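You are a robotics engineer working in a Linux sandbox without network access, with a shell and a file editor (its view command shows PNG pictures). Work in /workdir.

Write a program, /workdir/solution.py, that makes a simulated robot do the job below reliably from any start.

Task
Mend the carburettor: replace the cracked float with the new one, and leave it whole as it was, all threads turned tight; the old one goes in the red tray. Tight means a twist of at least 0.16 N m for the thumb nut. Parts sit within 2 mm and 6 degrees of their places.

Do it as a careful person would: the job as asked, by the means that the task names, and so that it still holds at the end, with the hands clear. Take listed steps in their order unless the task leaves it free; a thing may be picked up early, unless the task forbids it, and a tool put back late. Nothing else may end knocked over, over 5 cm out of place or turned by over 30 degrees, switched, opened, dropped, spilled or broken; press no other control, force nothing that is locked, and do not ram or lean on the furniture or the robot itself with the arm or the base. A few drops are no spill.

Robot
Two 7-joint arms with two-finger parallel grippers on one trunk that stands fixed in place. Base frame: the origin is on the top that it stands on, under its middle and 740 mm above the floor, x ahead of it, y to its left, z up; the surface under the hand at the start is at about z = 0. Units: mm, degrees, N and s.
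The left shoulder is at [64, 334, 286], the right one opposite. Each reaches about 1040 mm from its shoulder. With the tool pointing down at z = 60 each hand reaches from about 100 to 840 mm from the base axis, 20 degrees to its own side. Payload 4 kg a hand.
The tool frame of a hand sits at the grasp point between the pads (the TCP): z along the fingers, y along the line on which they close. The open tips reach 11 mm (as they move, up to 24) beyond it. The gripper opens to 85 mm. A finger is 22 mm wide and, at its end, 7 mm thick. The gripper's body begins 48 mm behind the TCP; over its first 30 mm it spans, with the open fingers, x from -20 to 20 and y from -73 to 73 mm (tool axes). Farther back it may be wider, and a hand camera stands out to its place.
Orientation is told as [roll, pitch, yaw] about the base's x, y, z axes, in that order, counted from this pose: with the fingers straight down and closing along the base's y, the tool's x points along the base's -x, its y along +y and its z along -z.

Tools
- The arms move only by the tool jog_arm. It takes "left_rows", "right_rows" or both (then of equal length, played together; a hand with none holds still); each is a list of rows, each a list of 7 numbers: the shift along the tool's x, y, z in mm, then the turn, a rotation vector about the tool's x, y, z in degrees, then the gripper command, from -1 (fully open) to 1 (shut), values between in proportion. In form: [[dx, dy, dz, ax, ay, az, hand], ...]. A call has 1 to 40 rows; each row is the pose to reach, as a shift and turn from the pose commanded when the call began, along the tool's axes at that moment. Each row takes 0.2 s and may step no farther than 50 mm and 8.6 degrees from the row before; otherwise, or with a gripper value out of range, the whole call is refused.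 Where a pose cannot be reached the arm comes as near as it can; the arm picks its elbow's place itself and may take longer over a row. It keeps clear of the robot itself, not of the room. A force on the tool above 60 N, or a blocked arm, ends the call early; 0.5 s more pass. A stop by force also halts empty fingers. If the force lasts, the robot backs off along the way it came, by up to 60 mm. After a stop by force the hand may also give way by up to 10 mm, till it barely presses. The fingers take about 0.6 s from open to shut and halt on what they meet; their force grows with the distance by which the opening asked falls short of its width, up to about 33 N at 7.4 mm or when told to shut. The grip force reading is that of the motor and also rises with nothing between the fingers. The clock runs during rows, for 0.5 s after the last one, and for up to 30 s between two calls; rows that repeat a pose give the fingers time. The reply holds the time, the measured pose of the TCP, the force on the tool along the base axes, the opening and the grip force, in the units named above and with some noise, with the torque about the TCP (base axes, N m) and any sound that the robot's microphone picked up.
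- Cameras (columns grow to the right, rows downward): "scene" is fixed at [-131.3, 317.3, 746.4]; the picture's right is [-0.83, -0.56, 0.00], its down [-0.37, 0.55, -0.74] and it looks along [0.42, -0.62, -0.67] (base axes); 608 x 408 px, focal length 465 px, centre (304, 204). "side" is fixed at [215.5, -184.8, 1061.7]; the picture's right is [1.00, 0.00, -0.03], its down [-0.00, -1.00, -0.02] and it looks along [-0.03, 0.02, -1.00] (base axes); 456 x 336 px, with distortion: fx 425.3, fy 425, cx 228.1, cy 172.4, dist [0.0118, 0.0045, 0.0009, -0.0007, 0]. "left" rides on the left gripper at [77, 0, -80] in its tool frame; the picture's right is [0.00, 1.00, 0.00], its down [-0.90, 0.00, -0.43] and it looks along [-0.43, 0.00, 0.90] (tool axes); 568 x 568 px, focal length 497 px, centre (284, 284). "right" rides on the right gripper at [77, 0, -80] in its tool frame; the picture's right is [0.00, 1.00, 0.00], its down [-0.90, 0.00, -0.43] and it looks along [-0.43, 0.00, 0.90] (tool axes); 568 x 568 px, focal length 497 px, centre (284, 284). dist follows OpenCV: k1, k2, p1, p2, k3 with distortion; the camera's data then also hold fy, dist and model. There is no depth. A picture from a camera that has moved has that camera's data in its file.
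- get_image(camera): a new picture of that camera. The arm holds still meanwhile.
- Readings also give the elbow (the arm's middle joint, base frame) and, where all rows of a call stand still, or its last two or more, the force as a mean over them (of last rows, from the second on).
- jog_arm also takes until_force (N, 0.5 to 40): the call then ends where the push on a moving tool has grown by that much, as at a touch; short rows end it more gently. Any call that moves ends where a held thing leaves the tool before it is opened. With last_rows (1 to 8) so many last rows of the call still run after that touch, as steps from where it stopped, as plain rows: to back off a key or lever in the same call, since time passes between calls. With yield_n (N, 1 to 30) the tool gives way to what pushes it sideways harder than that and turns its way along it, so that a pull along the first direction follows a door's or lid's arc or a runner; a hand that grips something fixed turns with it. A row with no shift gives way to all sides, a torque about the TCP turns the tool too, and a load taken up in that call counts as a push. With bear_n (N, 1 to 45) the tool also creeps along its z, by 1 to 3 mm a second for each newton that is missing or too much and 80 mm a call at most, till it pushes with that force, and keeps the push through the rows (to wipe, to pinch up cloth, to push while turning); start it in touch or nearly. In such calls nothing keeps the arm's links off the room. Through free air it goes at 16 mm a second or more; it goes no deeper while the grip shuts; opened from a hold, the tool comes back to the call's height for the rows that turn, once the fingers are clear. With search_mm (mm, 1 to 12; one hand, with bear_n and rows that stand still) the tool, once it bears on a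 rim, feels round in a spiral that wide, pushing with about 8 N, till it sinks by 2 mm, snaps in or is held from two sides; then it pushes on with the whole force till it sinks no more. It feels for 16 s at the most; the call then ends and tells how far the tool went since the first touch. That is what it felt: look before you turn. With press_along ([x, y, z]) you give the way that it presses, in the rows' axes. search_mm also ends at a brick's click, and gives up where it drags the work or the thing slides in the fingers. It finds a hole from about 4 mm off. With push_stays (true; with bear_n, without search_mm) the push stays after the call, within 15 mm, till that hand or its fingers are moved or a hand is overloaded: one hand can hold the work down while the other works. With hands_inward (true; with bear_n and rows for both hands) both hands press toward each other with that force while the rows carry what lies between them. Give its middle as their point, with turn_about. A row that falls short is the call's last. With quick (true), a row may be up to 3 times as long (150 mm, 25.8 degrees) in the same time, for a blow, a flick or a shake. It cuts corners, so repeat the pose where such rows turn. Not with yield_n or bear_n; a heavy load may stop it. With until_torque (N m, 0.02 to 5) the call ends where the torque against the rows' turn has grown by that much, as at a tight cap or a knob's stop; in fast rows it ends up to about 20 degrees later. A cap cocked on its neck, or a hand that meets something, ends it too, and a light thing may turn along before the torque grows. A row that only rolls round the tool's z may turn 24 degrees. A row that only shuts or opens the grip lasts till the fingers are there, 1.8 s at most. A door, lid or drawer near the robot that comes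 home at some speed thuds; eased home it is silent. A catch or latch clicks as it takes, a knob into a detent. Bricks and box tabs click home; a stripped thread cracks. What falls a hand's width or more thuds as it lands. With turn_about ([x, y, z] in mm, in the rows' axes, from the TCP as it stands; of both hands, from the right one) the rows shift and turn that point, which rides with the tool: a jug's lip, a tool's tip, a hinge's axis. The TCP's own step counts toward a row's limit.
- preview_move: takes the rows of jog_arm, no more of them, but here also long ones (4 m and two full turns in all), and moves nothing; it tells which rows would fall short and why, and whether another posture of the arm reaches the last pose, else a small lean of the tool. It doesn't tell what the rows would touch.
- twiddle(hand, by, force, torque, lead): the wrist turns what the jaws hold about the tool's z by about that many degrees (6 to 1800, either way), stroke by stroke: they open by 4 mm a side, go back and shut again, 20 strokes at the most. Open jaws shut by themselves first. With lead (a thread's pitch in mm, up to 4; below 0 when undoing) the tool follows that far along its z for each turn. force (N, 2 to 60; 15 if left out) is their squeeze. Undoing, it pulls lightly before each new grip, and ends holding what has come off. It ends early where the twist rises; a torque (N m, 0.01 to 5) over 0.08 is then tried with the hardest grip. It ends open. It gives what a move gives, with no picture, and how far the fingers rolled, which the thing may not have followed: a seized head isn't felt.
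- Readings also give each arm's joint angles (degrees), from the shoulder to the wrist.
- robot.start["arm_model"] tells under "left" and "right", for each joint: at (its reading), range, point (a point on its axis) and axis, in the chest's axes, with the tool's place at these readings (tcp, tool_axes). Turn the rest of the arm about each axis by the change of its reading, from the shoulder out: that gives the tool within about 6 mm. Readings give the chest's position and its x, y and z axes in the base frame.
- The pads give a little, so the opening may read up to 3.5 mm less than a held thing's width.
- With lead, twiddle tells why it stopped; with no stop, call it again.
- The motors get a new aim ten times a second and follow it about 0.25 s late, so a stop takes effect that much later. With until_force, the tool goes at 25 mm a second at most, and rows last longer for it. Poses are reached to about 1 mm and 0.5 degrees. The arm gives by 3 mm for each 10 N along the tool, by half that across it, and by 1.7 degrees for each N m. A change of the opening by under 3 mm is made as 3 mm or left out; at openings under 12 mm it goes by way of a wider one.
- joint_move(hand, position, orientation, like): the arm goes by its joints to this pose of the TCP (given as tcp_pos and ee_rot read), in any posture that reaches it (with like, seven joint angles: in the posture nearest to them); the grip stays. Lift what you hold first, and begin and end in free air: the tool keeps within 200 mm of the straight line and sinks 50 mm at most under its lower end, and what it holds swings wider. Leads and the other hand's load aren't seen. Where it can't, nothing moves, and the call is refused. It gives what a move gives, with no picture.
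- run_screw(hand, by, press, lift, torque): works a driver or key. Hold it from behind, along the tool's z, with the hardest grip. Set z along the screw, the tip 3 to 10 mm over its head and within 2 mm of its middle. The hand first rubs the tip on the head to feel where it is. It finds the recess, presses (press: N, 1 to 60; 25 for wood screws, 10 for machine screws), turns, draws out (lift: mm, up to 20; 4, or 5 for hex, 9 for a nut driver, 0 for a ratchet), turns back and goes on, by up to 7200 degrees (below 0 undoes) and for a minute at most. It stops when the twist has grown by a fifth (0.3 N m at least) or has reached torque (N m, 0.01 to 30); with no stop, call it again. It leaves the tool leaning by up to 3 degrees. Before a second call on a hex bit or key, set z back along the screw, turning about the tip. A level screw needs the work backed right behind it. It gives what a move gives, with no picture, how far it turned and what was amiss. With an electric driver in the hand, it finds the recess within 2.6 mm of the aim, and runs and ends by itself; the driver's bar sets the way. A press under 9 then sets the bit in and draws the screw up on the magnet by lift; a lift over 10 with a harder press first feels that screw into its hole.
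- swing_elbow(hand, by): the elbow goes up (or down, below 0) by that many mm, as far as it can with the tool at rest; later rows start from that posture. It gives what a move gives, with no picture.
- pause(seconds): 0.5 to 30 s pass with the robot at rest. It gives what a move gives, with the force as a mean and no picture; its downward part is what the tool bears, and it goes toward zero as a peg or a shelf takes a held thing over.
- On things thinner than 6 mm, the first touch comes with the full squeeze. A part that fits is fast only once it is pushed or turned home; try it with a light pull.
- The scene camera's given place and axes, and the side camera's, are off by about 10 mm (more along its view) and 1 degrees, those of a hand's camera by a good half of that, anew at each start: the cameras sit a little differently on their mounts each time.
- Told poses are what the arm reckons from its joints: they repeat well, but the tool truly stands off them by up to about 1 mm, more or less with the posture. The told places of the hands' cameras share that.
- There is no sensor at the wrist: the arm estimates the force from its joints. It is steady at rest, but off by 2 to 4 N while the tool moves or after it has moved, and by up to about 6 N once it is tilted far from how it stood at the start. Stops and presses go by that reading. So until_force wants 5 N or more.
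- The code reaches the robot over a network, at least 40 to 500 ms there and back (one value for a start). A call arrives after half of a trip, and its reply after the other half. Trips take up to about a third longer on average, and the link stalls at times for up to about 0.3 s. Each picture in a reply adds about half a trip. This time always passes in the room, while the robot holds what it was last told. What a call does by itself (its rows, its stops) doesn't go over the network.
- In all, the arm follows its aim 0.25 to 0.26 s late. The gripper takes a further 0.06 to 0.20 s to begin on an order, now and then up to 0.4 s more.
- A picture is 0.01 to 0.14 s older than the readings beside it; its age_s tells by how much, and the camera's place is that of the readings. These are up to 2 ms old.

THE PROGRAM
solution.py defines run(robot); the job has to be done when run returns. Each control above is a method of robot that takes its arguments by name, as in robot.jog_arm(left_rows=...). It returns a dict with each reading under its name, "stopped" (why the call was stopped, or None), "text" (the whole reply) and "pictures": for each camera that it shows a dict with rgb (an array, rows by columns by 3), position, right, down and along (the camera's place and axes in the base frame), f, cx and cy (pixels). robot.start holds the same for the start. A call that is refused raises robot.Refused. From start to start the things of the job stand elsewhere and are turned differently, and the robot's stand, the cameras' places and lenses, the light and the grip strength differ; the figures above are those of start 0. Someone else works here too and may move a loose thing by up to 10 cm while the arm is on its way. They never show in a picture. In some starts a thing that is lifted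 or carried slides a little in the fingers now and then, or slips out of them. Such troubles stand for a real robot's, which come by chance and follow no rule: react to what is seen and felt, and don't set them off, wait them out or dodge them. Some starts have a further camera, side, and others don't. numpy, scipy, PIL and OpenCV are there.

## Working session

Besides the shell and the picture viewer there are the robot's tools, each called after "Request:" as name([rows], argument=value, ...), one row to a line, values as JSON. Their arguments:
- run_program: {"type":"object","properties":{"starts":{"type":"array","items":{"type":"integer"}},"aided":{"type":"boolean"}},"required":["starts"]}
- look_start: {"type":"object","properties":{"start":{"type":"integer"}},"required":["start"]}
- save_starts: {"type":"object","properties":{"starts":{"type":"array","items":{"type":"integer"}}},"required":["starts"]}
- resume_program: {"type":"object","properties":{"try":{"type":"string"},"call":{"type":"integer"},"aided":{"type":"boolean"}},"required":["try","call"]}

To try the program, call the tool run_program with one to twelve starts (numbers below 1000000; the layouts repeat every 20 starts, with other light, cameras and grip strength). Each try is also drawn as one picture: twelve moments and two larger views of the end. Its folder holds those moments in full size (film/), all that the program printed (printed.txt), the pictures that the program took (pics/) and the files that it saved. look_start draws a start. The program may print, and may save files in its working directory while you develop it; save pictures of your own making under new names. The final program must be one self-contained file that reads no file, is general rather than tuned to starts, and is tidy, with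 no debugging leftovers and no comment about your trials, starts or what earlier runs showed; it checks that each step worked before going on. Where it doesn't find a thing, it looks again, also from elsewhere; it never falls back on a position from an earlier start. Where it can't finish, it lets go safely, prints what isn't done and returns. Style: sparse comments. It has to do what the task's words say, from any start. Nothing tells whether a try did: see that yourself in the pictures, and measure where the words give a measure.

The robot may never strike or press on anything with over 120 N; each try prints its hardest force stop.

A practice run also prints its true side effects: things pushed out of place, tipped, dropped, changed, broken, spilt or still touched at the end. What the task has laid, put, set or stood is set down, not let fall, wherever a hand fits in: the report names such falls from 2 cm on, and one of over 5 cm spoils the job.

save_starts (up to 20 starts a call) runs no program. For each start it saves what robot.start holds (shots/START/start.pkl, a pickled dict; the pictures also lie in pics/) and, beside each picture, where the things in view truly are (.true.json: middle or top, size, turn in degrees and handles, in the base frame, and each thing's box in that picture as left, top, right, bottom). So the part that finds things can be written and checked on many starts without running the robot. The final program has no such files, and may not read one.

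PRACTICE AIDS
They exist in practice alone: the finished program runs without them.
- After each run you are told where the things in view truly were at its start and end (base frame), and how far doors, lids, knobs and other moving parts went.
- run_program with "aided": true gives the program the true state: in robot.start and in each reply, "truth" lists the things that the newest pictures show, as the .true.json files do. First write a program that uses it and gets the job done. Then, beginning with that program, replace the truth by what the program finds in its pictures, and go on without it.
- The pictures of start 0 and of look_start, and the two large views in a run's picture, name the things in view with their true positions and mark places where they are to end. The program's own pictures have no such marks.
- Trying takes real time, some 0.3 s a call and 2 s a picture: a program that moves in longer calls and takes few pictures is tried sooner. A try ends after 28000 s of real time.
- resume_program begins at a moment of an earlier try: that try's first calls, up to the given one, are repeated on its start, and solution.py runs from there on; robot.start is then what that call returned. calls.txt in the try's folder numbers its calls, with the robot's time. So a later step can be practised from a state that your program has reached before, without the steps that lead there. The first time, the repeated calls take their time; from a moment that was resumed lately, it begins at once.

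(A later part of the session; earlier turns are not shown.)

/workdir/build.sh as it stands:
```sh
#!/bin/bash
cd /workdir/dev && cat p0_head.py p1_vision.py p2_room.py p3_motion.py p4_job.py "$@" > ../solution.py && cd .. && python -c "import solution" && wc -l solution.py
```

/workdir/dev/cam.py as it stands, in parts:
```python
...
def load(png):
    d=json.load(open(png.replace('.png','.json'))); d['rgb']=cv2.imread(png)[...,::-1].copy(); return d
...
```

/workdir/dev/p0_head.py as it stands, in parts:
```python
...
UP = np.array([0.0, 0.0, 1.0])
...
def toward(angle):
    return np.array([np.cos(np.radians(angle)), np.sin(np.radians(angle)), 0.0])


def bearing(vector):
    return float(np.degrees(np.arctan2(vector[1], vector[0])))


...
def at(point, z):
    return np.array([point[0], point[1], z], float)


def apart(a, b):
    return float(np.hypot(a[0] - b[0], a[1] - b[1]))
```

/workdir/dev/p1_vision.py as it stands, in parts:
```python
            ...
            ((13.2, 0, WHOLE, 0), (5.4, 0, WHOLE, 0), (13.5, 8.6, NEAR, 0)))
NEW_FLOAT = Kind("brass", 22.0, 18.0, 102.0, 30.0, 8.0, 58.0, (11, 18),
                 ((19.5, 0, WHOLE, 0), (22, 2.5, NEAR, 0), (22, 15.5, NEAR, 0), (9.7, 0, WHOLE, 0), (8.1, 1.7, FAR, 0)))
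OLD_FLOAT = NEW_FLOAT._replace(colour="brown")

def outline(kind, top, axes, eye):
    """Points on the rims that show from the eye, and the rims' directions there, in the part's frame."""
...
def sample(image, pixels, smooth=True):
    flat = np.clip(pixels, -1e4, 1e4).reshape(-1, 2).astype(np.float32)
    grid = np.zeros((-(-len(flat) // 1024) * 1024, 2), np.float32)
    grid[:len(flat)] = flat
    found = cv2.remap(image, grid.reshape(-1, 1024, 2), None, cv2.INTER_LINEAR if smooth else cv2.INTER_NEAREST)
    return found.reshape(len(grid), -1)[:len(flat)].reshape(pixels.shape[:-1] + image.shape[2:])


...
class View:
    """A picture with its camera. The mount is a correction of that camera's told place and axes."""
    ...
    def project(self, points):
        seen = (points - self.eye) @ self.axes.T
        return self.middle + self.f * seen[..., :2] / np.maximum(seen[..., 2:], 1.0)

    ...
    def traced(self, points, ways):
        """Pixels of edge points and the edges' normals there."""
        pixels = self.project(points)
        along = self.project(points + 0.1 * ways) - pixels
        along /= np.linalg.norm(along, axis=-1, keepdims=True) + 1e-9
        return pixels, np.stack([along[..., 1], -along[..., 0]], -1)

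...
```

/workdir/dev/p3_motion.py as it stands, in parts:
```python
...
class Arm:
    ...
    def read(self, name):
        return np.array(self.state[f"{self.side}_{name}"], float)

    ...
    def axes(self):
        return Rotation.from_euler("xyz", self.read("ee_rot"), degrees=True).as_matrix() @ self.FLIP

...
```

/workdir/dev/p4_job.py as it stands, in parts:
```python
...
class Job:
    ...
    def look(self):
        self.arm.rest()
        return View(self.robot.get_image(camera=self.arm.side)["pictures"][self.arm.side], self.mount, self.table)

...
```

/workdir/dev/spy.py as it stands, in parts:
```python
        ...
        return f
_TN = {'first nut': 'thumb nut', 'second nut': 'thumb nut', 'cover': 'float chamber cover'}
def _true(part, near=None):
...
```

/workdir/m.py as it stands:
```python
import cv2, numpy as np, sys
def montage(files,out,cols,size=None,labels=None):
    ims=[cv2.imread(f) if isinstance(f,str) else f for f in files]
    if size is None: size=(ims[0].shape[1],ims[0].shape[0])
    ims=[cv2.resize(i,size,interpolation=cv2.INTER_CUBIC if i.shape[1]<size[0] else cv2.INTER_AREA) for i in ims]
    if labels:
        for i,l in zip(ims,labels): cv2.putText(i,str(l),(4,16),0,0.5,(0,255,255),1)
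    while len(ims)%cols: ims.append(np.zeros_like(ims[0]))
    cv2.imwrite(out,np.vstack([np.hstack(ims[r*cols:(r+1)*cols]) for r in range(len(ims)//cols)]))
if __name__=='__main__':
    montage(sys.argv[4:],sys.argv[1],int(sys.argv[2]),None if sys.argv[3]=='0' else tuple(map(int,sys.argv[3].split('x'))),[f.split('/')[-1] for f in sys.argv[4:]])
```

```bash
cd /workdir && cut -c1-230 runs/014_start14/notes.txt | grep -v "shut kind\|\. travel" | head -230
```

```text
   2    4.1 > calibrate M[503.1  45.1   0. ] y0 s3.02 view
  21   37.6 < calibrate M[503.1  45.1   0. ] y0 s3.02 view -> True mount [-2.   5.5  8.   0.2  0.  -0.4] carb [500.2  29.7   0. ] shift [ -1.8 -18.1   0. ] leaflet M[ 475.3 -202.9    0. ] y81 s0.84 bare 1805 left
  21   37.6 > bring first nut f
  21   37.6   > take first nut
  25   48.8     . measure first nut view 5 -> True top [538.5  29.6 134. ] yaw 0.0 s0.94 true [538.0, 30.0, 127.0] yaw 180.0 tilt 0
  27   53.2     . feel 146.5 10 -> True at [538.2  29.8 146.1] err [-0.3  0.2 -0.4] tw 105 w 32.0 F [0.4 1.  0.5] g 0.0 E [267. 121. 587.]
  29   54.1     . measure first nut view 4 -> True top [538.3  29.9 134. ] yaw 0.0 s0.93 true [538.0, 30.0, 127.0] yaw 180.0 tilt 0
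  30   55.3     . settle  -> None at [538.3  29.5 146.5] err [-0.  -0.4  0. ] tw 105 w 32.0 F [0.4 0.7 0.7] g 0.1 E [267. 121. 587.]
  36   66.0     . gauge first nut -> True top [538.3  29.9 134.7] yaw 0.0 s0.91 true [538.0, 30.0, 128.0] yaw 30.0 tilt 0
  42   76.3     . gauge first nut -> True top [538.3  29.9 135.6] yaw 0.0 s0.79 true [538.0, 30.0, 128.0] yaw -120.0 tilt 0
  48   86.9     . gauge first nut -> True top [538.3  29.9 135.8] yaw 0.0 s0.87 true [538.0, 30.0, 129.0] yaw 89.0 tilt 0
  54   97.5     . gauge first nut -> True top [538.3  29.9 136.4] yaw 0.0 s0.94 true [538.0, 30.0, 129.0] yaw -61.0 tilt 0
  60  110.0     . gauge first nut -> True top [538.3  29.9 136.8] yaw 0.0 s0.90 true [538.0, 30.0, 130.0] yaw 150.0 tilt 0
  66  122.2     . gauge first nut -> True top [538.3  29.9 137.6] yaw 0.0 s0.95 true [538.0, 30.0, 131.0] yaw 1.0 tilt 0
  72  134.9     . gauge first nut -> True top [538.3  29.9 138.2] yaw 0.0 s0.93 true [538.0, 30.0, 131.0] yaw -148.0 tilt 0
  76  144.9     . feel 158.2 7 -> False at [538.   29.6 151.7] err [-0.3 -0.3  0. ] tw 105 w 22.4 F [3. 3. 0.] g 41.0 E [225. -10. 471.]
  79  147.8     . gauge first nut -> True top [538.3  29.9 138.7] yaw 0.0 s0.81 true [538.0, 30.0, 132.0] yaw 62.0 tilt 0
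  83  158.1     . feel 158.7 7 -> False at [537.9  29.4 152. ] err [-0.4 -0.5  0. ] tw 105 w 22.9 F [1.8 3.1 0.3] g 40.4 E [225. -10. 472.]
  86  160.8     . gauge first nut -> True top [538.3  29.9 139.2] yaw 0.0 s0.95 true [538.0, 30.0, 132.0] yaw -88.0 tilt 0
  90  171.1     . feel 159.3 7 -> False at [537.9  30.1 152.6] err [-0.4  0.2  0. ] tw 105 w 22.9 F [ 0.7  2.5 -0.2] g 40.6 E [224.  -9. 473.]
  93  173.9     . gauge first nut -> True top [538.3  29.9 139.7] yaw 0.0 s0.93 true [538.0, 30.0, 133.0] yaw 123.0 tilt 0
  97  184.6     . feel 159.7 7 -> True at [538.8  30.5 160.2] err [0.5 0.6 0.5] tw 105 w 22.4 F [-0.1 -1.5 -1.8] g 41.0 E [227.  -4. 479.]
  98  185.6     . feel 162.0 18 -> True at [539.   30.5 162.2] err [0.7 0.6 0.2] tw 105 w 22.4 F [-0.2 -1.2 -1.4] g 40.7 E [227.  -4. 480.]
  98  185.6   < take first nut -> True 
  98  185.6   > lay_aside first nut
 101  195.8     . feel 21.5 6 -> False at [619.6  90.1  26.2] err [-0.4  0.1  0. ] tw 0 w 22.4 F [0.7 1.2 1.1] g 41.3 E [328.  45. 442.]
 103  198.4     . set_down first nut P[620.   90.   26.5] h-23 l0 0.0 -> True 
 105  199.3     . measure first nut view 14 -> True top [619.3  90.5  14. ] yaw 157.0 s0.94 true [619.0, 91.0, 7.0] yaw -124.0 tilt 0
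 105  199.3   < lay_aside first nut -> True 
 105  199.3 < bring first nut f -> None 
 105  199.3 > bring second nut f
 105  199.3   > take second nut
 108  206.0     . measure second nut view 5 -> True top [462.1  29.7 134. ] yaw 0.0 s0.94 true [462.0, 30.0, 127.0] yaw 180.0 tilt 0
 110  210.4     . feel 146.5 10 -> True at [462.4  29.9 146.6] err [0.3 0.2 0.1] tw 105 w 32.5 F [1.5 0.2 0.6] g 0.0 E [156. -23. 494.]
 112  211.4     . measure second nut view 4 -> True top [462.3  29.9 134. ] yaw 0.0 s0.95 true [462.0, 30.0, 127.0] yaw 180.0 tilt 0
 113  212.7     . settle  -> None at [462.3  29.9 146.6] err [-0.   0.   0.1] tw 105 w 32.5 F [1.3 0.2 0.7] g 0.1 E [155. -23. 494.]
 119  223.5     . gauge second nut -> True top [462.3  29.9 134.8] yaw 0.0 s0.91 true [462.0, 30.0, 128.0] yaw 30.0 tilt 0
 125  233.5     . gauge second nut -> True top [462.3  29.9 135.1] yaw 0.0 s0.94 true [462.0, 30.0, 128.0] yaw -122.0 tilt 0
 131  243.6     . gauge second nut -> True top [462.3  29.9 135.8] yaw 0.0 s0.95 true [462.0, 30.0, 129.0] yaw 88.0 tilt 0
 137  253.9     . gauge second nut -> True top [462.3  29.9 136.3] yaw 0.0 s0.93 true [462.0, 30.0, 129.0] yaw -61.0 tilt 0
 143  264.7     . gauge second nut -> True top [462.3  29.9 136.9] yaw 0.0 s0.95 true [462.0, 30.0, 130.0] yaw 148.0 tilt 0
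 149  276.4     . gauge second nut -> True top [462.3  29.9 137.5] yaw 0.0 s0.92 true [462.0, 30.0, 130.0] yaw -2.0 tilt 0
 155  287.3     . gauge second nut -> True top [462.3  29.9 138.1] yaw 0.0 s0.90 true [462.0, 30.0, 131.0] yaw -152.0 tilt 0
 159  296.8     . feel 158.2 7 -> False at [462.   29.9 151.6] err [-0.3  0.   0. ] tw 105 w 22.4 F [-1.8  4.2 -0.2] g 41.2 E [152. -23. 496.]
 162  299.3     . gauge second nut -> True top [462.3  29.9 138.8] yaw 0.0 s0.95 true [462.0, 30.0, 132.0] yaw 58.0 tilt 0
 166  308.8     . feel 158.9 7 -> False at [461.9  29.3 152.1] err [-0.4 -0.6  0. ] tw 105 w 22.9 F [ 1.8  2.1 -0.6] g 40.8 E [153. -21. 498.]
 169  310.8     . gauge second nut -> True top [462.3  29.9 139.3] yaw 0.0 s0.90 true [462.0, 30.0, 132.0] yaw -93.0 tilt 0
 173  320.3     . feel 159.4 7 -> False at [462.   29.9 152.1] err [-0.3  0.   0. ] tw 105 w 22.9 F [1.7 3.2 0.3] g 40.3 E [153. -22. 497.]
 176  322.6     . gauge second nut -> True top [462.3  29.9 139.7] yaw 0.0 s0.91 true [462.0, 30.0, 133.0] yaw 118.0 tilt 0
 180  332.2     . feel 159.8 7 -> True at [461.8  30.3 160.2] err [-0.5  0.4  0.4] tw 105 w 22.4 F [ 0.5  0.1 -1.9] g 41.4 E [152. -19. 502.]
 181  333.2     . feel 162.0 18 -> True at [461.7  30.1 162.2] err [-0.6  0.2  0.2] tw 105 w 22.4 F [ 0.7  0.5 -1.5] g 40.5 E [152. -19. 503.]
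 181  333.2   < take second nut -> True 
 181  333.2   > lay_aside second nut
 184  343.6     . feel 21.5 6 -> False at [ 499.9 -104.8   27.1] err [-0.1  0.2  0. ] tw 0 w 22.4 F [1.2 0.4 1.9] g 41.3 E [217. -26. 447.]
 186  345.9     . set_down second nut P[ 500.  -105.    26.5] h-45 l0 0.0 -> True 
 188  346.8     . measure second nut view 14 -> True top [ 500.4 -105.2   14. ] yaw 135.6 s0.95 true [500.0, -105.0, 7.0] yaw -145.0 tilt 0
 188  346.8   < lay_aside second nut -> True 
 188  346.8 < bring second nut f -> None 
 188  346.8 > bring cover f
 188  346.8   > take cover
 191  352.3     . measure cover view 5 -> True top [499.9  29.7 120. ] yaw 5.5 s0.58 true [500.0, 30.0, 104.0] yaw 180.0 tilt 0
 193  356.9     . feel 122.0 10 -> True at [499.7  30.  121.1] err [-0.2  0.3 -0.9] tw 40 w 75.1 F [-0.2  0.1  1.3] g 0.1 E [198.   7. 517.]
 195  357.9     . measure cover view 4 -> True top [499.8  29.7 120. ] yaw -0.7 s0.54 true [500.0, 30.0, 104.0] yaw 180.0 tilt 0
 196  359.4     . settle  -> None at [499.7  29.4 122.3] err [-0.1 -0.3  0.3] tw 34 w 75.1 F [ 0.7 -0.3  0.5] g 0.0 E [199.  11. 522.]
 198  364.5     . feel 173.5 18 -> True at [499.4  29.3 173.6] err [-0.4 -0.4  0.1] tw 34 w 55.6 F [ 0.8 -1.4 -2.1] g 40.6 E [191.  24. 544.]
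 198  364.5   < take cover -> True 
 198  364.5   > lay_aside cover
 201  372.8     . feel 33.0 6 -> False at [544.6 180.1  37.5] err [-0.4  0.1  0. ] tw 0 w 55.6 F [0.6 1.  1.7] g 40.2 E [301.  66. 508.]
 203  375.1     . set_down cover P[545. 180.  38.] h-17 l0 0.0 -> True 
 205  376.0     . measure cover view 14 -> True top [545.5 180.4  36. ] yaw -17.3 s0.51 true [545.0, 180.0, 20.0] yaw 164.0 tilt 0
 205  376.0   < lay_aside cover -> True 
 205  376.0 < bring cover f -> None 
 205  376.0 > bring baffle ring f
 205  376.0   > take baffle ring
 208  380.8     . measure baffle ring view 5 -> True top [500.4  29.7 114.5] yaw -0.6 s0.75 true [500.0, 30.0, 110.0] yaw 180.0 tilt 0
 210  385.1     . feel 129.8 10 -> True at [500.2  29.6 129.9] err [-0.2 -0.1  0.1] tw 34 w 40.3 F [ 0.  -0.2  1.9] g 0.1 E [198.  13. 526.]
 212  386.1     . measure baffle ring view 4 -> True top [501.3  29.9 114.5] yaw -0.6 s0.55 true [500.0, 30.0, 110.0] yaw 180.0 tilt 0
 217  391.8     . settle  -> None at [501.1  29.8 129.4] err [-0.2 -0.1 -0.4] tw 34 w 40.3 F [0.6 0.4 0.9] g 0.1 E [199.  13. 525.]
 219  394.8     . feel 144.4 18 -> True at [501.1  29.7 144.4] err [-0.2 -0.2  0. ] tw 34 w 26.8 F [ 1.   1.2 -0.3] g 40.5 E [197.  18. 533.]
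 219  394.8   < take baffle ring -> True 
 219  394.8   > lay_aside baffle ring
 222  404.2     . feel 19.3 6 -> False at [590.5 -90.3  24.6] err [ 0.5 -0.3  0. ] tw 0 w 26.8 F [0.5 0.4 0.2] g 40.6 E [301.   6. 406.]
 224  406.4     . set_down baffle ring P[590.  -90.   24.3] h-38 l0 0.0 -> True 
 226  407.3     . measure baffle ring view 14 -> True top [589.6 -89.2   9. ] yaw -38.1 s0.73 true [589.0, -89.0, 5.0] yaw 143.0 tilt 0
 226  407.3   < lay_aside baffle ring -> True 
 226  407.3 < bring baffle ring f -> None 
 226  407.3 > bring cracked float f
 226  407.3   > take cracked float
 229  412.7     . measure cracked float view 5 -> True top [500.2  29.7 102. ] yaw -0.6 s0.77 true [500.0, 30.0, 93.0] yaw 180.0 tilt 0
 231  417.2     . feel 110.0 10 -> True at [500.1  30.1 109.4] err [-0.1  0.4 -0.6] tw 34 w 57.7 F [0.9 1.3 0.4] g 0.0 E [204.  13. 523.]
 233  418.1     . measure cracked float view 4 -> True top [500.1  29.7 102. ] yaw -0.6 s0.68 true [500.0, 30.0, 93.0] yaw 180.0 tilt 0
 234  419.4     . settle  -> None at [500.2  30.  109.4] err [ 0.1  0.3 -0.6] tw 34 w 57.7 F [0.9 1.5 0.6] g 0.2 E [204.  13. 523.]
 236  423.5     . feel 146.0 18 -> True at [500.4  29.8 146.3] err [0.3 0.1 0.3] tw 34 w 43.9 F [ 0.5  1.1 -1.1] g 40.8 E [197.  24. 541.]
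 236  423.5   < take cracked float -> True 
 236  423.5   > lay_in_tray cracked float
 236  423.5     > find_tray 
 240  430.1       . see_tray view [347. -54.   0.] 12 -> True M[348.6 -52.8   0. ] y22 s1.61 true [([347.0, -54.0, 14.0], -157.0)]
 240  430.1     < find_tray  -> None 
 243  434.0     . see_tray view [348.6 -52.8   0. ] 40 -> True M[348.9 -52.6   0. ] y25 s1.15 true [([347.0, -54.0, 14.0], -157.0)]
 245  439.3     . feel 25.0 6 -> False at [348.9 -52.6  29.7] err [0.3 0.2 0. ] tw 0 w 43.9 F [2.1 1.3 1.2] g 40.4 E [111.  -2. 539.]
 247  441.6     . set_down cracked float P[348.6 -52.8  34. ] h-53 l0 4.0 -> True 
 250  444.4     . measure cracked float view 16 -> True top [348.9 -52.6  22. ] yaw -53.1 s0.98 true [349.0, -53.0, 13.0] yaw 127.0 tilt 0
 250  444.4     . see_tray view [348.9 -52.6   0. ] 40 -> True M[349.3 -53.8   0. ] y25 s1.61 true [([347.0, -54.0, 14.0], -157.0)]
 250  444.4     . in_tray cracked float -> True 
 250  444.4   < lay_in_tray cracked float -> True 
 250  444.4 < bring cracked float f -> None 
 250  444.4 > bring new float f
 250  444.4   > take new float
 250  444.4     > find new float
 254  450.9       . measure new float view 6 -> True top [774.9 -13.8  18. ] yaw 0.0 s1.00 true [774.0, -14.0, 9.0] yaw 38.0 tilt 0
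 254  450.9     < find new float -> None 
 257  454.5     . measure new float view 14 -> True top [774.5 -14.6  18. ] yaw 0.0 s0.96 true [774.0, -14.0, 9.0] yaw 38.0 tilt 0
 259  458.9     . feel 28.5 10 -> True at [769.9 -12.2  28.4] err [-0.1  0.2 -0.1] tw 0 w 57.7 F [1.2 1.1 0.7] g 0.1 E [388.  83. 379.]
 261  459.8     . measure new float view 4 -> True top [774.  -14.7  18. ] yaw 0.0 s0.69 true [774.0, -14.0, 9.0] yaw 38.0 tilt 0
 266  466.0     . settle  -> None at [769.3 -13.1  28.1] err [-0.3 -0.5 -0.4] tw 0 w 57.7 F [ 0.7  1.6 -0.7] g 0.1 E [387.  83. 379.]
 267  467.8   < take new float -> True 
 267  467.8   > fit new float
 267  467.8     > lay_aside new float
 270  478.6       . feel 21.0 6 -> False at [441.4 163.9  28. ] err [ 1.4 -1.1  0. ] tw 0 w 43.9 F [0.1 0.9 1.6] g 40.9 E [235. 109. 598.]
 272  481.7       . set_down new float P[440. 165.  26.] h-23 l16 0.0 -> True 
 274  482.6       . measure new float view 14 -> True top [445.7 161.9  18. ] yaw 2.3 s0.99 true [446.0, 162.0, 9.0] yaw 40.0 tilt 0
 274  482.6     < lay_aside new float -> True 
 274  482.6   < fit new float -> False 
 274  482.6   > take new float
 277  486.6     . measure new float view 14 -> True top [446.  161.8  18. ] yaw 2.3 s0.95 true [446.0, 162.0, 9.0] yaw 40.0 tilt 0
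 279  491.1     . feel 26.0 10 -> True at [446.6 161.7  25.6] err [ 0.6 -0.1 -0.4] tw 30 w 57.7 F [-0.2  0.5  1.9] g 0.0 E [236.  43. 539.]
 281  491.9     . measure new float view 4 -> True top [445.9 162.   18. ] yaw 2.3 s0.65 true [446.0, 162.0, 9.0] yaw 40.0 tilt 0
 283  494.4     . settle  -> None at [446.2 162.1  25.8] err [ 0.3  0.1 -0.2] tw 30 w 57.7 F [0.3 0.  1.7] g 0.0 E [237.  44. 539.]
 284  496.2   < take new float -> True 
 284  496.2   > fit new float
 287  500.4     . in_hand new float -> F[501.4  30.2 149.8] s0.68 free [0.4 0.2 0.9] pitch 0.3 s0.94 flat [0.9 0.3 0. ] s0.68 off [-0.3  0.   7.8] true [501.0, 31.0, 141.0] yaw 33.0 tilt 0
 289  503.2     . feel 143.0 8 -> True at [500.1  30.2 143.1] err [-0.6  0.   0.1] tw 34 w 43.9 F [ 0.7 -0.4  1.4] g 40.7 E [199.  28. 544.]
 290  504.3     . settle  -> None at [500.9  30.3 142.4] err [ 0.2  0.1 -0.6] tw 34 w 43.9 F [ 0.5 -0.5  0.9] g 40.4 E [200.  28. 543.]
 291  506.8     . feel 107.8 10 -> True at [500.5  29.7 109.9] err [-0.2 -0.5  2.1] tw 34 w 43.9 F [-2.9  0.7  6.2] g 40.8 E [207.  21. 531.]
 294  509.3     . gauge new float -> True top [501.3  29.9 103.1] yaw 0.0 s0.53 true [501.0, 30.0, 93.0] yaw 34.0 tilt 0
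 294  509.3     . leave_seated new float -> True 
 294  509.3   < fit new float -> True 
 294  509.3 < bring new float f -> None 
 294  509.3 > bring baffle ring f
 294  509.3   > take baffle ring
 297  514.0     . measure baffle ring view 14 -> True top [589.9 -89.3   9. ] yaw -38.1 s0.72 true [589.0, -89.0, 5.0] yaw 143.0 tilt 0
 299  518.4     . feel 24.3 10 -> True at [589.8 -89.5  23.6] err [-0.1 -0.2 -0.7] tw 15 w 39.5 F [ 0.3 -1.1  1.5] g 0.0 E [300.   6. 408.]
 301  519.3     . measure baffle ring view 4 -> True top [590.1 -89.4   9. ] yaw -38.1 s0.54 true [589.0, -89.0, 5.0] yaw 143.0 tilt 0
 302  520.6     . settle  -> None at [590.  -89.5  24. ] err [-0.1 -0.1 -0.3] tw 15 w 39.5 F [ 0.3 -1.1  1.4] g 0.0 E [300.   7. 408.]
 303  521.7   < take baffle ring -> True 
 303  521.7   > fit baffle ring
 306  525.9     . in_hand baffle ring -> F[501.   30.3 140.1] s0.61 free [-1.2  0.1  1.6] pitch -2.2 s0.65 flat [-0.2 -0.1 -0. ] s0.61 off [ 0. -0. 15.] true [500.0, 30.0, 136.0] yaw 166.0 tilt 0
 308  528.7     . feel 141.4 8 -> True at [501.5  29.3 141.5] err [ 0.1 -0.5  0.1] tw 34 w 26.8 F [ 1.3  0.2 -0.1] g 40.9 E [201.  30. 546.]
 312  533.2     . settle  -> None at [500.7  30.5 141.5] err [-0.7  0.7  0.1] tw 34 w 26.8 F [1.1 0.  0. ] g 41.2 E [201.  31. 546.]
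 313  534.7     . feel 127.5 10 -> True at [501.   30.1 129.2] err [-0.4  0.3  1.7] tw 34 w 26.8 F [0.  0.4 4. ] g 40.5 E [204.  28. 542.]
 316  536.9     . gauge baffle ring -> True top [501.3  29.9 114.5] yaw -0.6 s0.54 true [500.0, 30.0, 110.0] yaw 166.0 tilt 0
 316  536.9     . leave_seated baffle ring -> True 
 316  536.9   < fit baffle ring -> True 
 316  536.9 < bring baffle ring f -> None 
 316  536.9 > bring cover f
 316  536.9   > take cover
 319  541.7     . measure cover view 14 -> True top [545.8 180.6  36. ] yaw -17.6 s0.57 true [545.0, 180.0, 20.0] yaw 164.0 tilt 0
 321  546.4     . feel 38.0 10 -> True at [545.3 181.9  38. ] err [-0.5  1.3  0. ] tw -1 w 75.7 F [1.8 0.5 0.9] g 0.0 E [305.  85. 525.]
 323  547.3     . measure cover view 4 -> True top [545.1 180.3  36. ] yaw -17.2 s0.45 true [545.0, 180.0, 20.0] yaw 164.0 tilt 0
 326  551.0     . settle  -> None at [545.1 180.3  38.3] err [ 0.  -0.   0.3] tw -0 w 75.7 F [ 1.1 -0.3  0.1] g 0.1 E [303.  82. 523.]
 327  552.6   < take cover -> True 
 327  552.6   > fit cover
 330  557.0     . in_hand cover -> F[500.7  29.8 182.9] s0.44 free [-0.6  0.3  1.5] pitch 0.1 s0.68 flat [ 0.5 -0.3  0. ] s0.44 off [-0.  -0.   2.3] true [500.0, 29.0, 167.0] yaw -180.0 tilt 0
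 332  559.9     . feel 170.5 8 -> True at [499.5  29.2 170.8] err [ 0.2 -0.2  0.3] tw 34 w 55.6 F [ 1.8 -0.1 -0.3] g 40.1 E [194.  37. 557.]
 332  559.9     . settle  -> None at [499.5  29.2 170.8] err [ 0.2 -0.2  0.3] tw 34 w 55.6 F [ 1.8 -0.1 -0.3] g 40.1 E [194.  37. 557.]
 333  563.2     . feel 120.3 10 -> True at [499.7  29.4 122.2] err [0.4 0.  1.9] tw 34 w 55.6 F [1.8 1.  2.6] g 40.8 E [203.  24. 537.]
 336  565.6     . gauge cover -> True top [499.8  29.7 119.7] yaw -0.7 s0.42 true [500.0, 30.0, 104.0] yaw -179.0 tilt 0
 336  565.6     . leave_seated cover -> True 
 336  565.6   < fit cover -> True 
 336  565.6 < bring cover f -> None 
 336  565.6 > bring first nut f
 336  565.6   > take first nut
 337  568.0     ! jog_arm stopped in row 6 (left hand): the held thing left the tool; the commanded pose is now the measured one
 341  573.4     . measure first nut view 14 -> True top [619.4  90.3  14. ] yaw 157.0 s0.94 true [619.0, 91.0, 7.0] yaw -124.0 tilt 0
 343  577.9     . feel 26.5 10 -> True at [619.1  90.4  25.9] err [-0.3  0.1 -0.6] tw 0 w 31.7 F [0.8 1.1 0.8] g 0.1 E [334.  64. 463.]
 345  578.8     . measure first nut view 4 -> True top [619.6  90.4  14. ] yaw 157.0 s0.86 true [619.0, 91.0, 7.0] yaw -124.0 tilt 0
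 349  583.5     . settle  -> None at [620.   90.5  26.9] err [0.4 0.1 0.4] tw -0 w 31.7 F [ 0.   0.9 -0.2] g 0.1 E [334.  64. 463.]
 350  584.6   < take first nut -> True 
 350  584.6   > fit first nut
 353  591.0     . in_hand first nut -> F[538.6  28.8 160.5] s0.96 free [-1.3  0.5  0.8] pitch -0.0 s0.98 flat [-0.7  0.5  0. ] s0.96 off [-0.3  0.  12.9] true [538.0, 29.0, 154.0] yaw -28.0 tilt 0
 355  593.8     . feel 159.0 8 -> True at [538.4  30.8 159.3] err [ 0.2 -0.3  0.3] tw 105 w 22.4 F [0.9 1.7 0.4] g 40.6 E [227.  10. 502.]
 355  593.8     . settle  -> None at [538.4  30.8 159.3] err [ 0.2 -0.3  0.3] tw 105 w 22.4 F [0.9 1.7 0.4] g 40.6 E [227.  10. 502.]
 357  597.0     . feel 144.9 10 -> False at [538.1  30.3 153. ] err [-0.1 -0.8  0. ] tw 105 w 22.4 F [0.8 1.  1.9] g 40.5 E [227.  10. 502.]
 360  602.5     . feel 157.7 7 -> False at [537.4  29.6 152.3] err [-0.8 -1.5  0. ] tw -105 w 22.4 F [-2.2 -0.9 -0.9] g 40.2 E [436. 329. 475.]
 360  602.5     . start_thread  -> True 
 364  608.8     . gauge first nut -> True top [538.3  29.9 139.2] yaw 157.0 s0.89 true [538.0, 30.0, 132.0] yaw 121.0 tilt 0
 371  621.0     . gauge first nut -> True top [538.3  29.9 139. ] yaw 157.0 s0.77 true [538.0, 30.0, 132.0] yaw -90.0 tilt 0
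 378  633.9     . gauge first nut -> True top [538.3  29.9 138.3] yaw 157.0 s0.86 true [538.0, 30.0, 131.0] yaw 59.0 tilt 0
 385  646.2     . gauge first nut -> True top [538.3  29.9 137.5] yaw 157.0 s0.92 true [538.0, 30.0, 131.0] yaw -152.0 tilt 0
 392  658.5     . gauge first nut -> True top [538.3  29.9 137.2] yaw 157.0 s0.87 true [538.0, 30.0, 130.0] yaw -2.0 tilt 0
 399  670.3     . gauge first nut -> True top [538.3  29.9 136.6] yaw 157.0 s0.93 true [538.0, 30.0, 129.0] yaw 147.0 tilt 0
 406  682.4     . gauge first nut -> True top [538.3  29.9 135.9] yaw 157.0 s0.86 true [538.0, 30.0, 129.0] yaw -63.0 tilt 0
 413  694.5     . gauge first nut -> True top [538.3  29.9 135.6] yaw 157.0 s0.91 true [538.0, 30.0, 128.0] yaw 85.0 tilt 0
 420  706.2     . gauge first nut -> True top [538.3  29.9 134.8] yaw 157.0 s0.85 true [538.0, 30.0, 128.0] yaw -125.0 tilt 0
 427  718.3     . gauge first nut -> True top [538.3  29.9 134.2] yaw 157.0 s0.78 true [538.0, 30.0, 127.0] yaw 25.0 tilt 0
 434  730.4     . gauge first nut -> True top [538.3  29.9 134.2] yaw 157.0 s0.93 true [538.0, 30.0, 127.0] yaw -35.0 tilt 0
 441  741.5     . gauge first nut -> True top [538.3  29.9 134. ] yaw 157.0 s0.95 true [538.0, 30.0, 127.0] yaw -36.0 tilt 0
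 441  741.5   < fit first nut -> True 
 441  741.5 < bring first nut f -> None 
 441  741.5 > bring second nut f
 441  741.5   > take second nut
 444  748.7     . measure second nut view 14 -> True top [ 500.5 -104.8   14. ] yaw 135.6 s0.93 true [500.0, -105.0, 7.0] yaw -145.0 tilt 0
 446  753.1     . feel 26.5 10 -> True at [ 500.8 -104.8   26.8] err [0.3 0.  0.3] tw -0 w 32.5 F [0.7 0.2 1.7] g 0.0 E [233.  -7. 469.]
 448  754.0     . measure second nut view 4 -> True top [ 500.4 -105.    14. ] yaw 135.6 s0.93 true [500.0, -105.0, 7.0] yaw -145.0 tilt 0
 453  759.8     . settle  -> None at [ 501.1 -104.7   26.6] err [0.7 0.3 0.1] tw -0 w 32.5 F [0.3 0.6 0.5] g 0.0 E [233.  -7. 469.]
 454  761.1   < take second nut -> True 
 454  761.1   > fit second nut
 457  768.0     . in_hand second nut -> F[463.3  29.4 160.5] s0.97 free [-0.7  0.5  0.7] pitch -0.1 s0.95 flat [-0.2  0.5 -0. ] s0.97 off [-0.3  0.  12.6] true [463.0, 30.0, 154.0] yaw -32.0 tilt 0
 459  770.8     . feel 159.0 8 -> True at [462.4  31.  158.4] err [ 0.4  0.6 -0.6] tw 105 w 22.4 F [0.3 1.1 1.5] g 41.0 E [156.   5. 535.]
 461  773.1     . settle  -> None at [461.8  30.7 159.1] err [-0.2  0.3  0.1] tw 105 w 22.4 F [0.9 0.7 1.3] g 40.5 E [156.   5. 535.]
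 463  776.2     . feel 144.6 10 -> False at [462.1  29.9 152.4] err [ 0.1 -0.5  0. ] tw 105 w 22.4 F [0.4 0.5 1.7] g 40.7 E [157.   5. 535.]
 466  781.7     . feel 157.1 7 -> False at [461.8  29.8 152.1] err [-0.2 -0.6  0. ] tw -105 w 22.4 F [ 0.3 -0.4  0.4] g 40.7 E [417. 340. 508.]
 466  781.7     . start_thread  -> True 
 470  787.1     . gauge second nut -> True top [462.3  29.9 139.2] yaw 135.6 s0.95 true [462.0, 30.0, 132.0] yaw 117.0 tilt 0
 477  798.8     . gauge second nut -> True top [462.3  29.9 138.8] yaw 135.6 s0.91 true [462.0, 30.0, 132.0] yaw -93.0 tilt 0
 484  809.9     . gauge second nut -> True top [462.3  29.9 138.1] yaw 135.6 s0.77 true [462.0, 30.0, 131.0] yaw 57.0 tilt 0
 491  822.2     . gauge second nut -> True top [462.3  29.9 137.9] yaw 135.6 s0.85 true [462.0, 30.0, 131.0] yaw -153.0 tilt 0
 498  833.4     . gauge second nut -> True top [462.3  29.9 137.3] yaw 135.6 s0.87 true [462.0, 30.0, 130.0] yaw -3.0 tilt 0
 505  845.0     . gauge second nut -> True top [462.3  29.9 136.5] yaw 135.6 s0.95 true [462.0, 30.0, 129.0] yaw 146.0 tilt 0
 512  856.5     . gauge second nut -> True top [462.3  29.9 135.8] yaw 135.6 s0.98 true [462.0, 30.0, 129.0] yaw -65.0 tilt 0
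 519  867.7     . gauge second nut -> True top [462.3  29.9 135.4] yaw 135.6 s0.90 true [462.0, 30.0, 128.0] yaw 85.0 tilt 0
 526  879.4     . gauge second nut -> True top [462.3  29.9 134.9] yaw 135.6 s0.92 true [462.0, 30.0, 128.0] yaw -126.0 tilt 0
 533  890.8     . gauge second nut -> True top [462.3  29.9 134.1] yaw 135.6 s0.97 true [462.0, 30.0, 127.0] yaw 23.0 tilt 0
 540  902.1     . gauge second nut -> True top [462.3  29.9 134. ] yaw 135.6 s0.92 true [462.0, 30.0, 127.0] yaw -51.0 tilt 0
 547  913.2     . gauge second nut -> True top [462.3  29.9 133.9] yaw 135.6 s0.93 true [462.0, 30.0, 127.0] yaw -52.0 tilt 0
 547  913.2   < fit second nut -> True 
 547  913.2 < bring second nut f -> None 
 547  913.2 > tighten first nut
 550  916.9   . measure first nut view 5 -> True top [538.3  29.6 134. ] yaw 157.0 s0.97 true [538.0, 30.0, 127.0] yaw -36.0 tilt 0
 552  921.2   . feel 146.5 10 -> True at [537.4  29.8 145.6] err [-0.9  0.2 -0.9] tw 105 w 32.5 F [0.2 1.1 1.3] g 0.1 E [228.  10. 502.]
```

View /workdir/runs/014_start14/film.png

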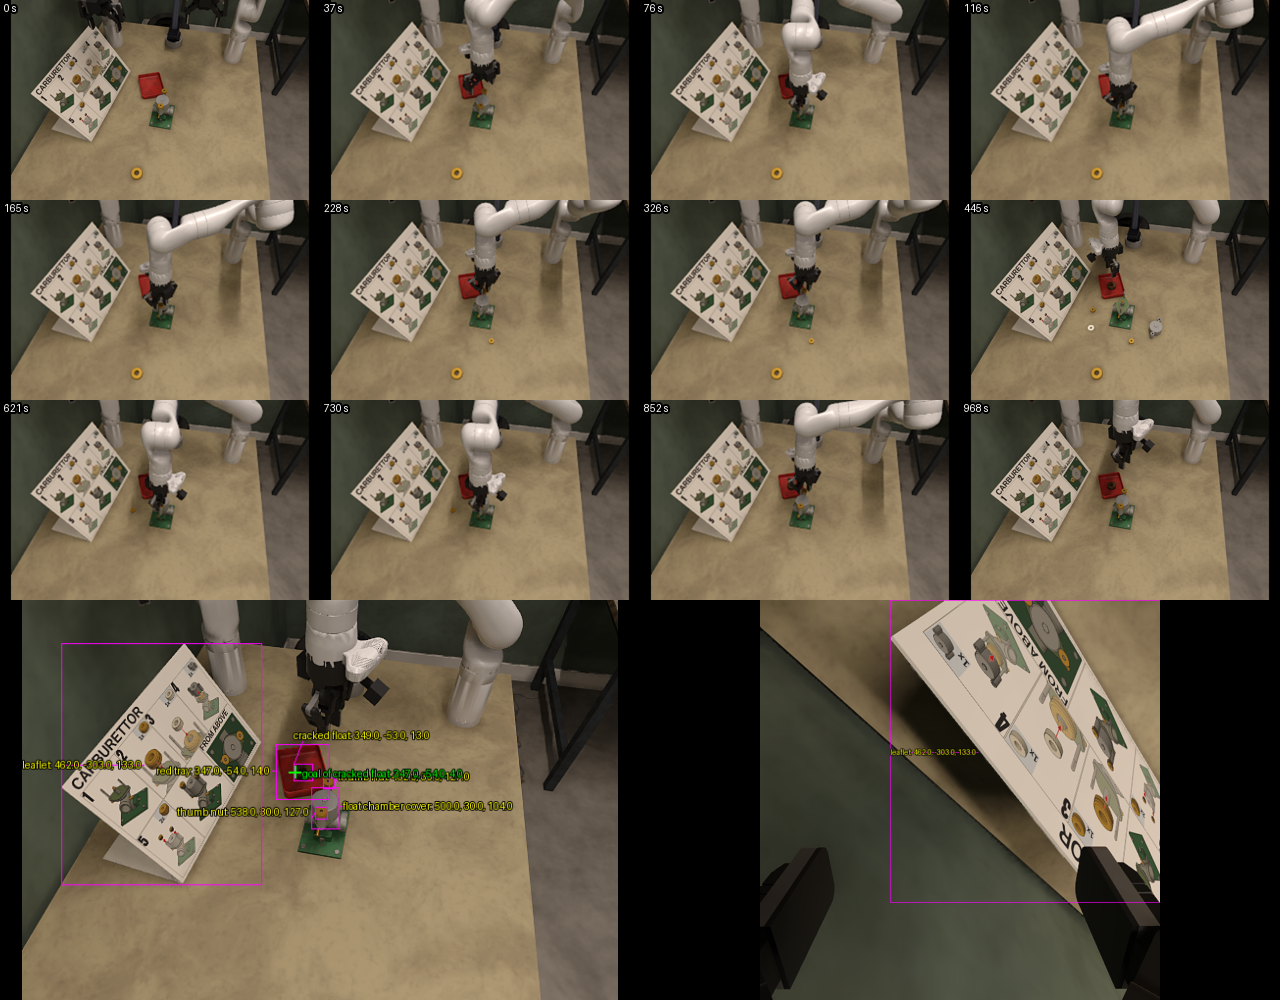

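```bash
cd /workdir && cat > dev/lib.py <<'E'
import sys; sys.path[:0]=['/workdir','/workdir/dev']
import pickle, glob, json, os
exec(''.join(open(f'/workdir/dev/{f}.py').read() for f in ('p0_head','p1_vision','p2_room','p3_motion','p4_job')))
from m import montage
np.set_printoptions(precision=2,suppress=True,linewidth=220)
KINDS={k:globals()[k] for k in ('NUT','COVER','RING','NEW_FLOAT','OLD_FLOAT')}
def loadpic(png):
    d=json.load(open(png.replace('.png','.json'))); d['rgb']=cv2.imread(png)[...,::-1].copy(); return d
class Run:
    def __init__(s,path):
        s.path=path; s.D=pickle.load(open(f'{path}/log.pkl','rb')); s.cal=s.D.get('cal')
        files=sorted((f for f in glob.glob(f'{path}/pics/*.png') if not os.path.basename(f).startswith('000')),key=lambda f:int(os.path.basename(f).split('_')[0]))
        ns=[e['n'] for e in s.D['log'] if e['call']=='get_image']; s.file=dict(zip(ns,files))
    def view(s,n): return View(loadpic(s.file[n]),s.cal['mount'],s.cal['table'])
    def best(s,kind,tags=('measure',)):
        out={}
        for r in s.D['refs']:
            if r['kind']==kind and r['tag'].split('/')[-1] in tags and r['n'] in s.file and (r['n'] not in out or r['support']>out[r['n']]['support']): out[r['n']]=r
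        return list(out.values())
def overlay(v,kind,top,axes,half=None,size=420):
    pts,_=outline(kind,top,axes,v.eye); px=v.project(top+pts@axes.T); c=(px.max(0)+px.min(0))/2; half=half or np.ptp(px,axis=0).max()/2*1.3
    k=size/2/half; M=np.array([[k,0,size/2-k*c[0]],[0,k,size/2-k*c[1]]])
    im=cv2.warpAffine(np.clip(v.rgb[...,::-1],0,255).astype(np.uint8),M,(size,size),flags=cv2.INTER_CUBIC)
    for p in px: cv2.circle(im,tuple(np.round((M@[*p,1])*8).astype(int)),7,(255,0,255),-1,cv2.LINE_AA,3)
    return im
E
cat > /tmp/a.py <<'E'
exec(open('/workdir/dev/lib.py').read())
ims=[];L=[]
for path in ('runs/014_start14','runs/014_start0'):
    R=Run(path)
    for k in ('COVER','RING','NEW_FLOAT'):
        B=[b for b in R.best(k,('measure','gauge')) if b['support']>.2]
        for r in (B[:2] if k!='NEW_FLOAT' else B[-2:]): ims.append(overlay(R.view(r['n']),KINDS[k],r['top'],r['axes'],size=480)); L.append(f"{r['n']} {r['support']:.2f}")
montage(ims,'/tmp/m1.png',4,labels=L)
E
python /tmp/a.py
```

```text
(no output)
```

View /tmp/m1.png

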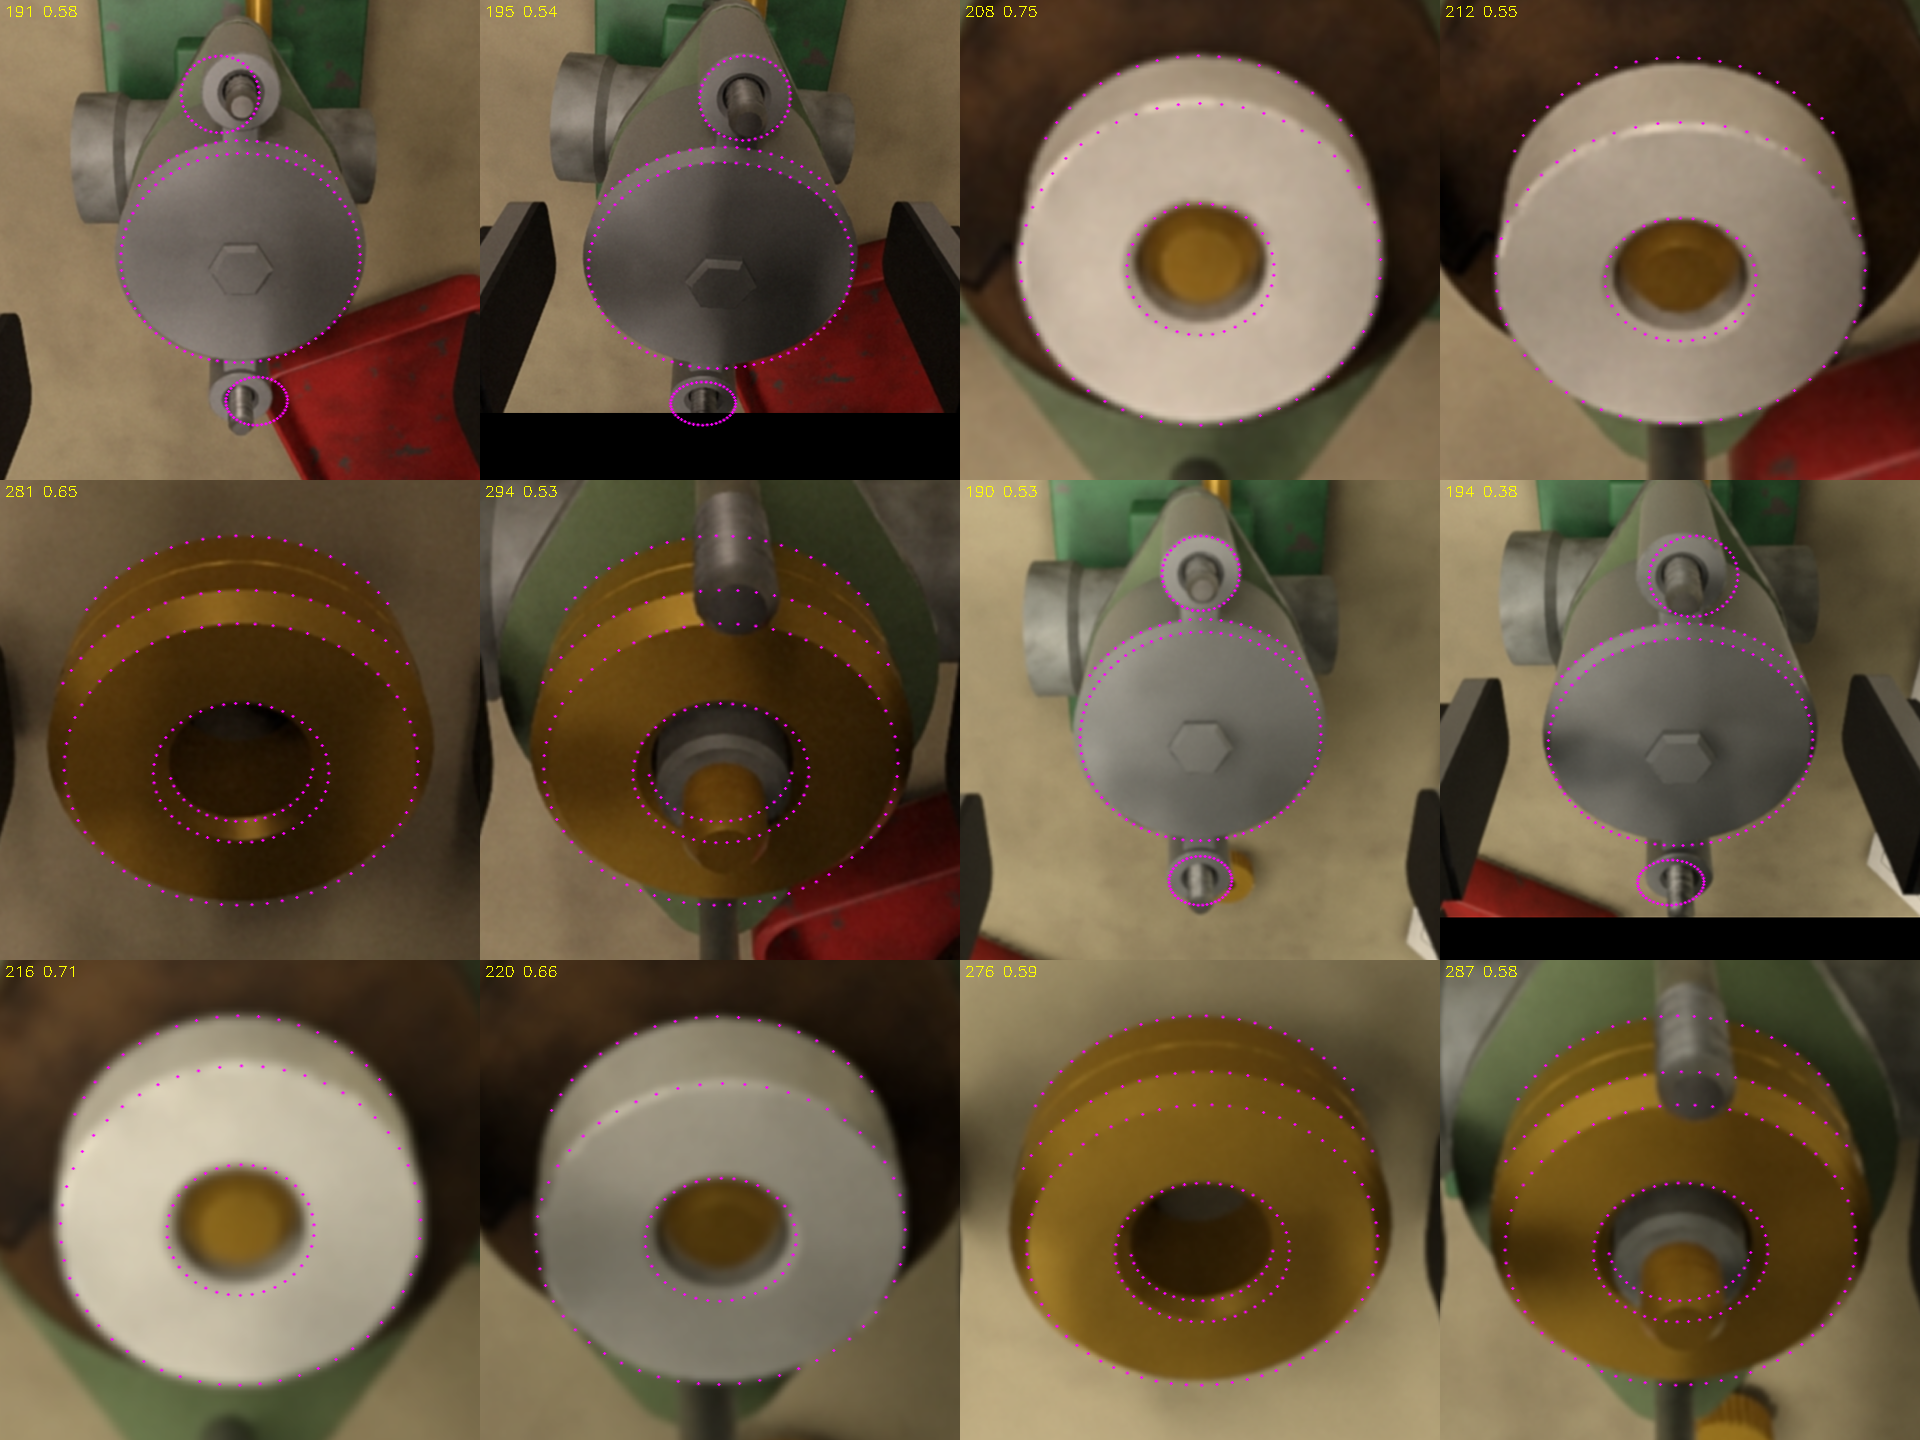

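```bash
cd /workdir && cat > /tmp/a.py <<'E'
exec(open('/workdir/dev/lib.py').read())
import sys
runs=[Run(p) for p in sorted(glob.glob('runs/014_*'))]
def emap(k,rs,ds,offx=0):
    kind=KINDS[k]; acc=np.zeros((3,len(ds),len(rs))); n=0
    for R in runs:
        carb=at(eval([l for l in open(R.path+'/notes.txt') if '< calibrate' in l][0].split('carb ')[1].split(']')[0].strip('[ ').replace('  ',' ').replace('  ',' ').replace(' ',',')),0)
        yaw=[t for t in R.D['start']['truth'] if t['name']=='float chamber cover'][0]['yaw']
        for r in R.best(k,('measure','gauge')):
            if apart(r['top'],carb)>3: continue
            v=R.view(r['n']); n+=1
            for sx in ((1,-1) if offx else (0,)):
                top=at(carb,kind.seat)+sx*offx*toward(yaw); b=bearing(v.eye-top)
                for j,angs in enumerate((np.arange(-40,41,4),np.r_[np.arange(72,109,3),-np.arange(72,109,3)],np.arange(140,221,4))):
                    out=np.array([toward(b+a) for a in angs]); ways=np.cross(UP,out)
                    P=top+out[None,None]*rs[None,:,None,None]-UP*ds[:,None,None,None]
                    px,nm=v.traced(P,ways)
                    a,c=sample(v.rgb,px+nm*.7),sample(v.rgb,px-nm*.7)
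                    acc[j]+=np.minimum(np.linalg.norm((a-c)/((a+c)/2+25),axis=-1),.15).mean(-1)
    return acc/n
ims=[]
for k,rs,ds,o in (('COVER',np.arange(22,31,.05),np.arange(-4,5,.05),0),('COVER',np.arange(1,10,.05),np.arange(-4,5,.05),38),('RING',np.arange(2,16,.05),np.arange(-3,11,.05),0),('NEW_FLOAT',np.arange(5,24,.05),np.arange(-3,19,.05),0),('OLD_FLOAT',np.arange(5,24,.05),np.arange(-3,19,.05),0)):
    a=emap(k,rs,ds,o); im=np.clip(np.moveaxis(a/a.max((1,2),keepdims=True),0,-1)*255,0,255).astype(np.uint8); K=620/max(im.shape[:2]); im=cv2.resize(im,None,fx=K,fy=K); C=np.zeros((620,620,3),np.uint8); C[:im.shape[0],:im.shape[1]]=im
    for r in np.arange(np.ceil(rs[0]),rs[-1]):
        cv2.putText(C,f'{r:.0f}',(int((r-rs[0])/.05*K)-6,12),0,.4,(255,255,255),1)
        for d in np.arange(np.ceil(ds[0]),ds[-1]): cv2.circle(C,(int((r-rs[0])/.05*K),int((d-ds[0])/.05*K)),1,(255,255,255),-1)
    for d in np.arange(np.ceil(ds[0]),ds[-1]): cv2.putText(C,f'{d:.0f}',(2,int((d-ds[0])/.05*K)+4),0,.4,(255,255,255),1)
    ims.append(C)
montage(ims,'/tmp/m1.png',3)
E
python /tmp/a.py
```

```text
(no output)
```

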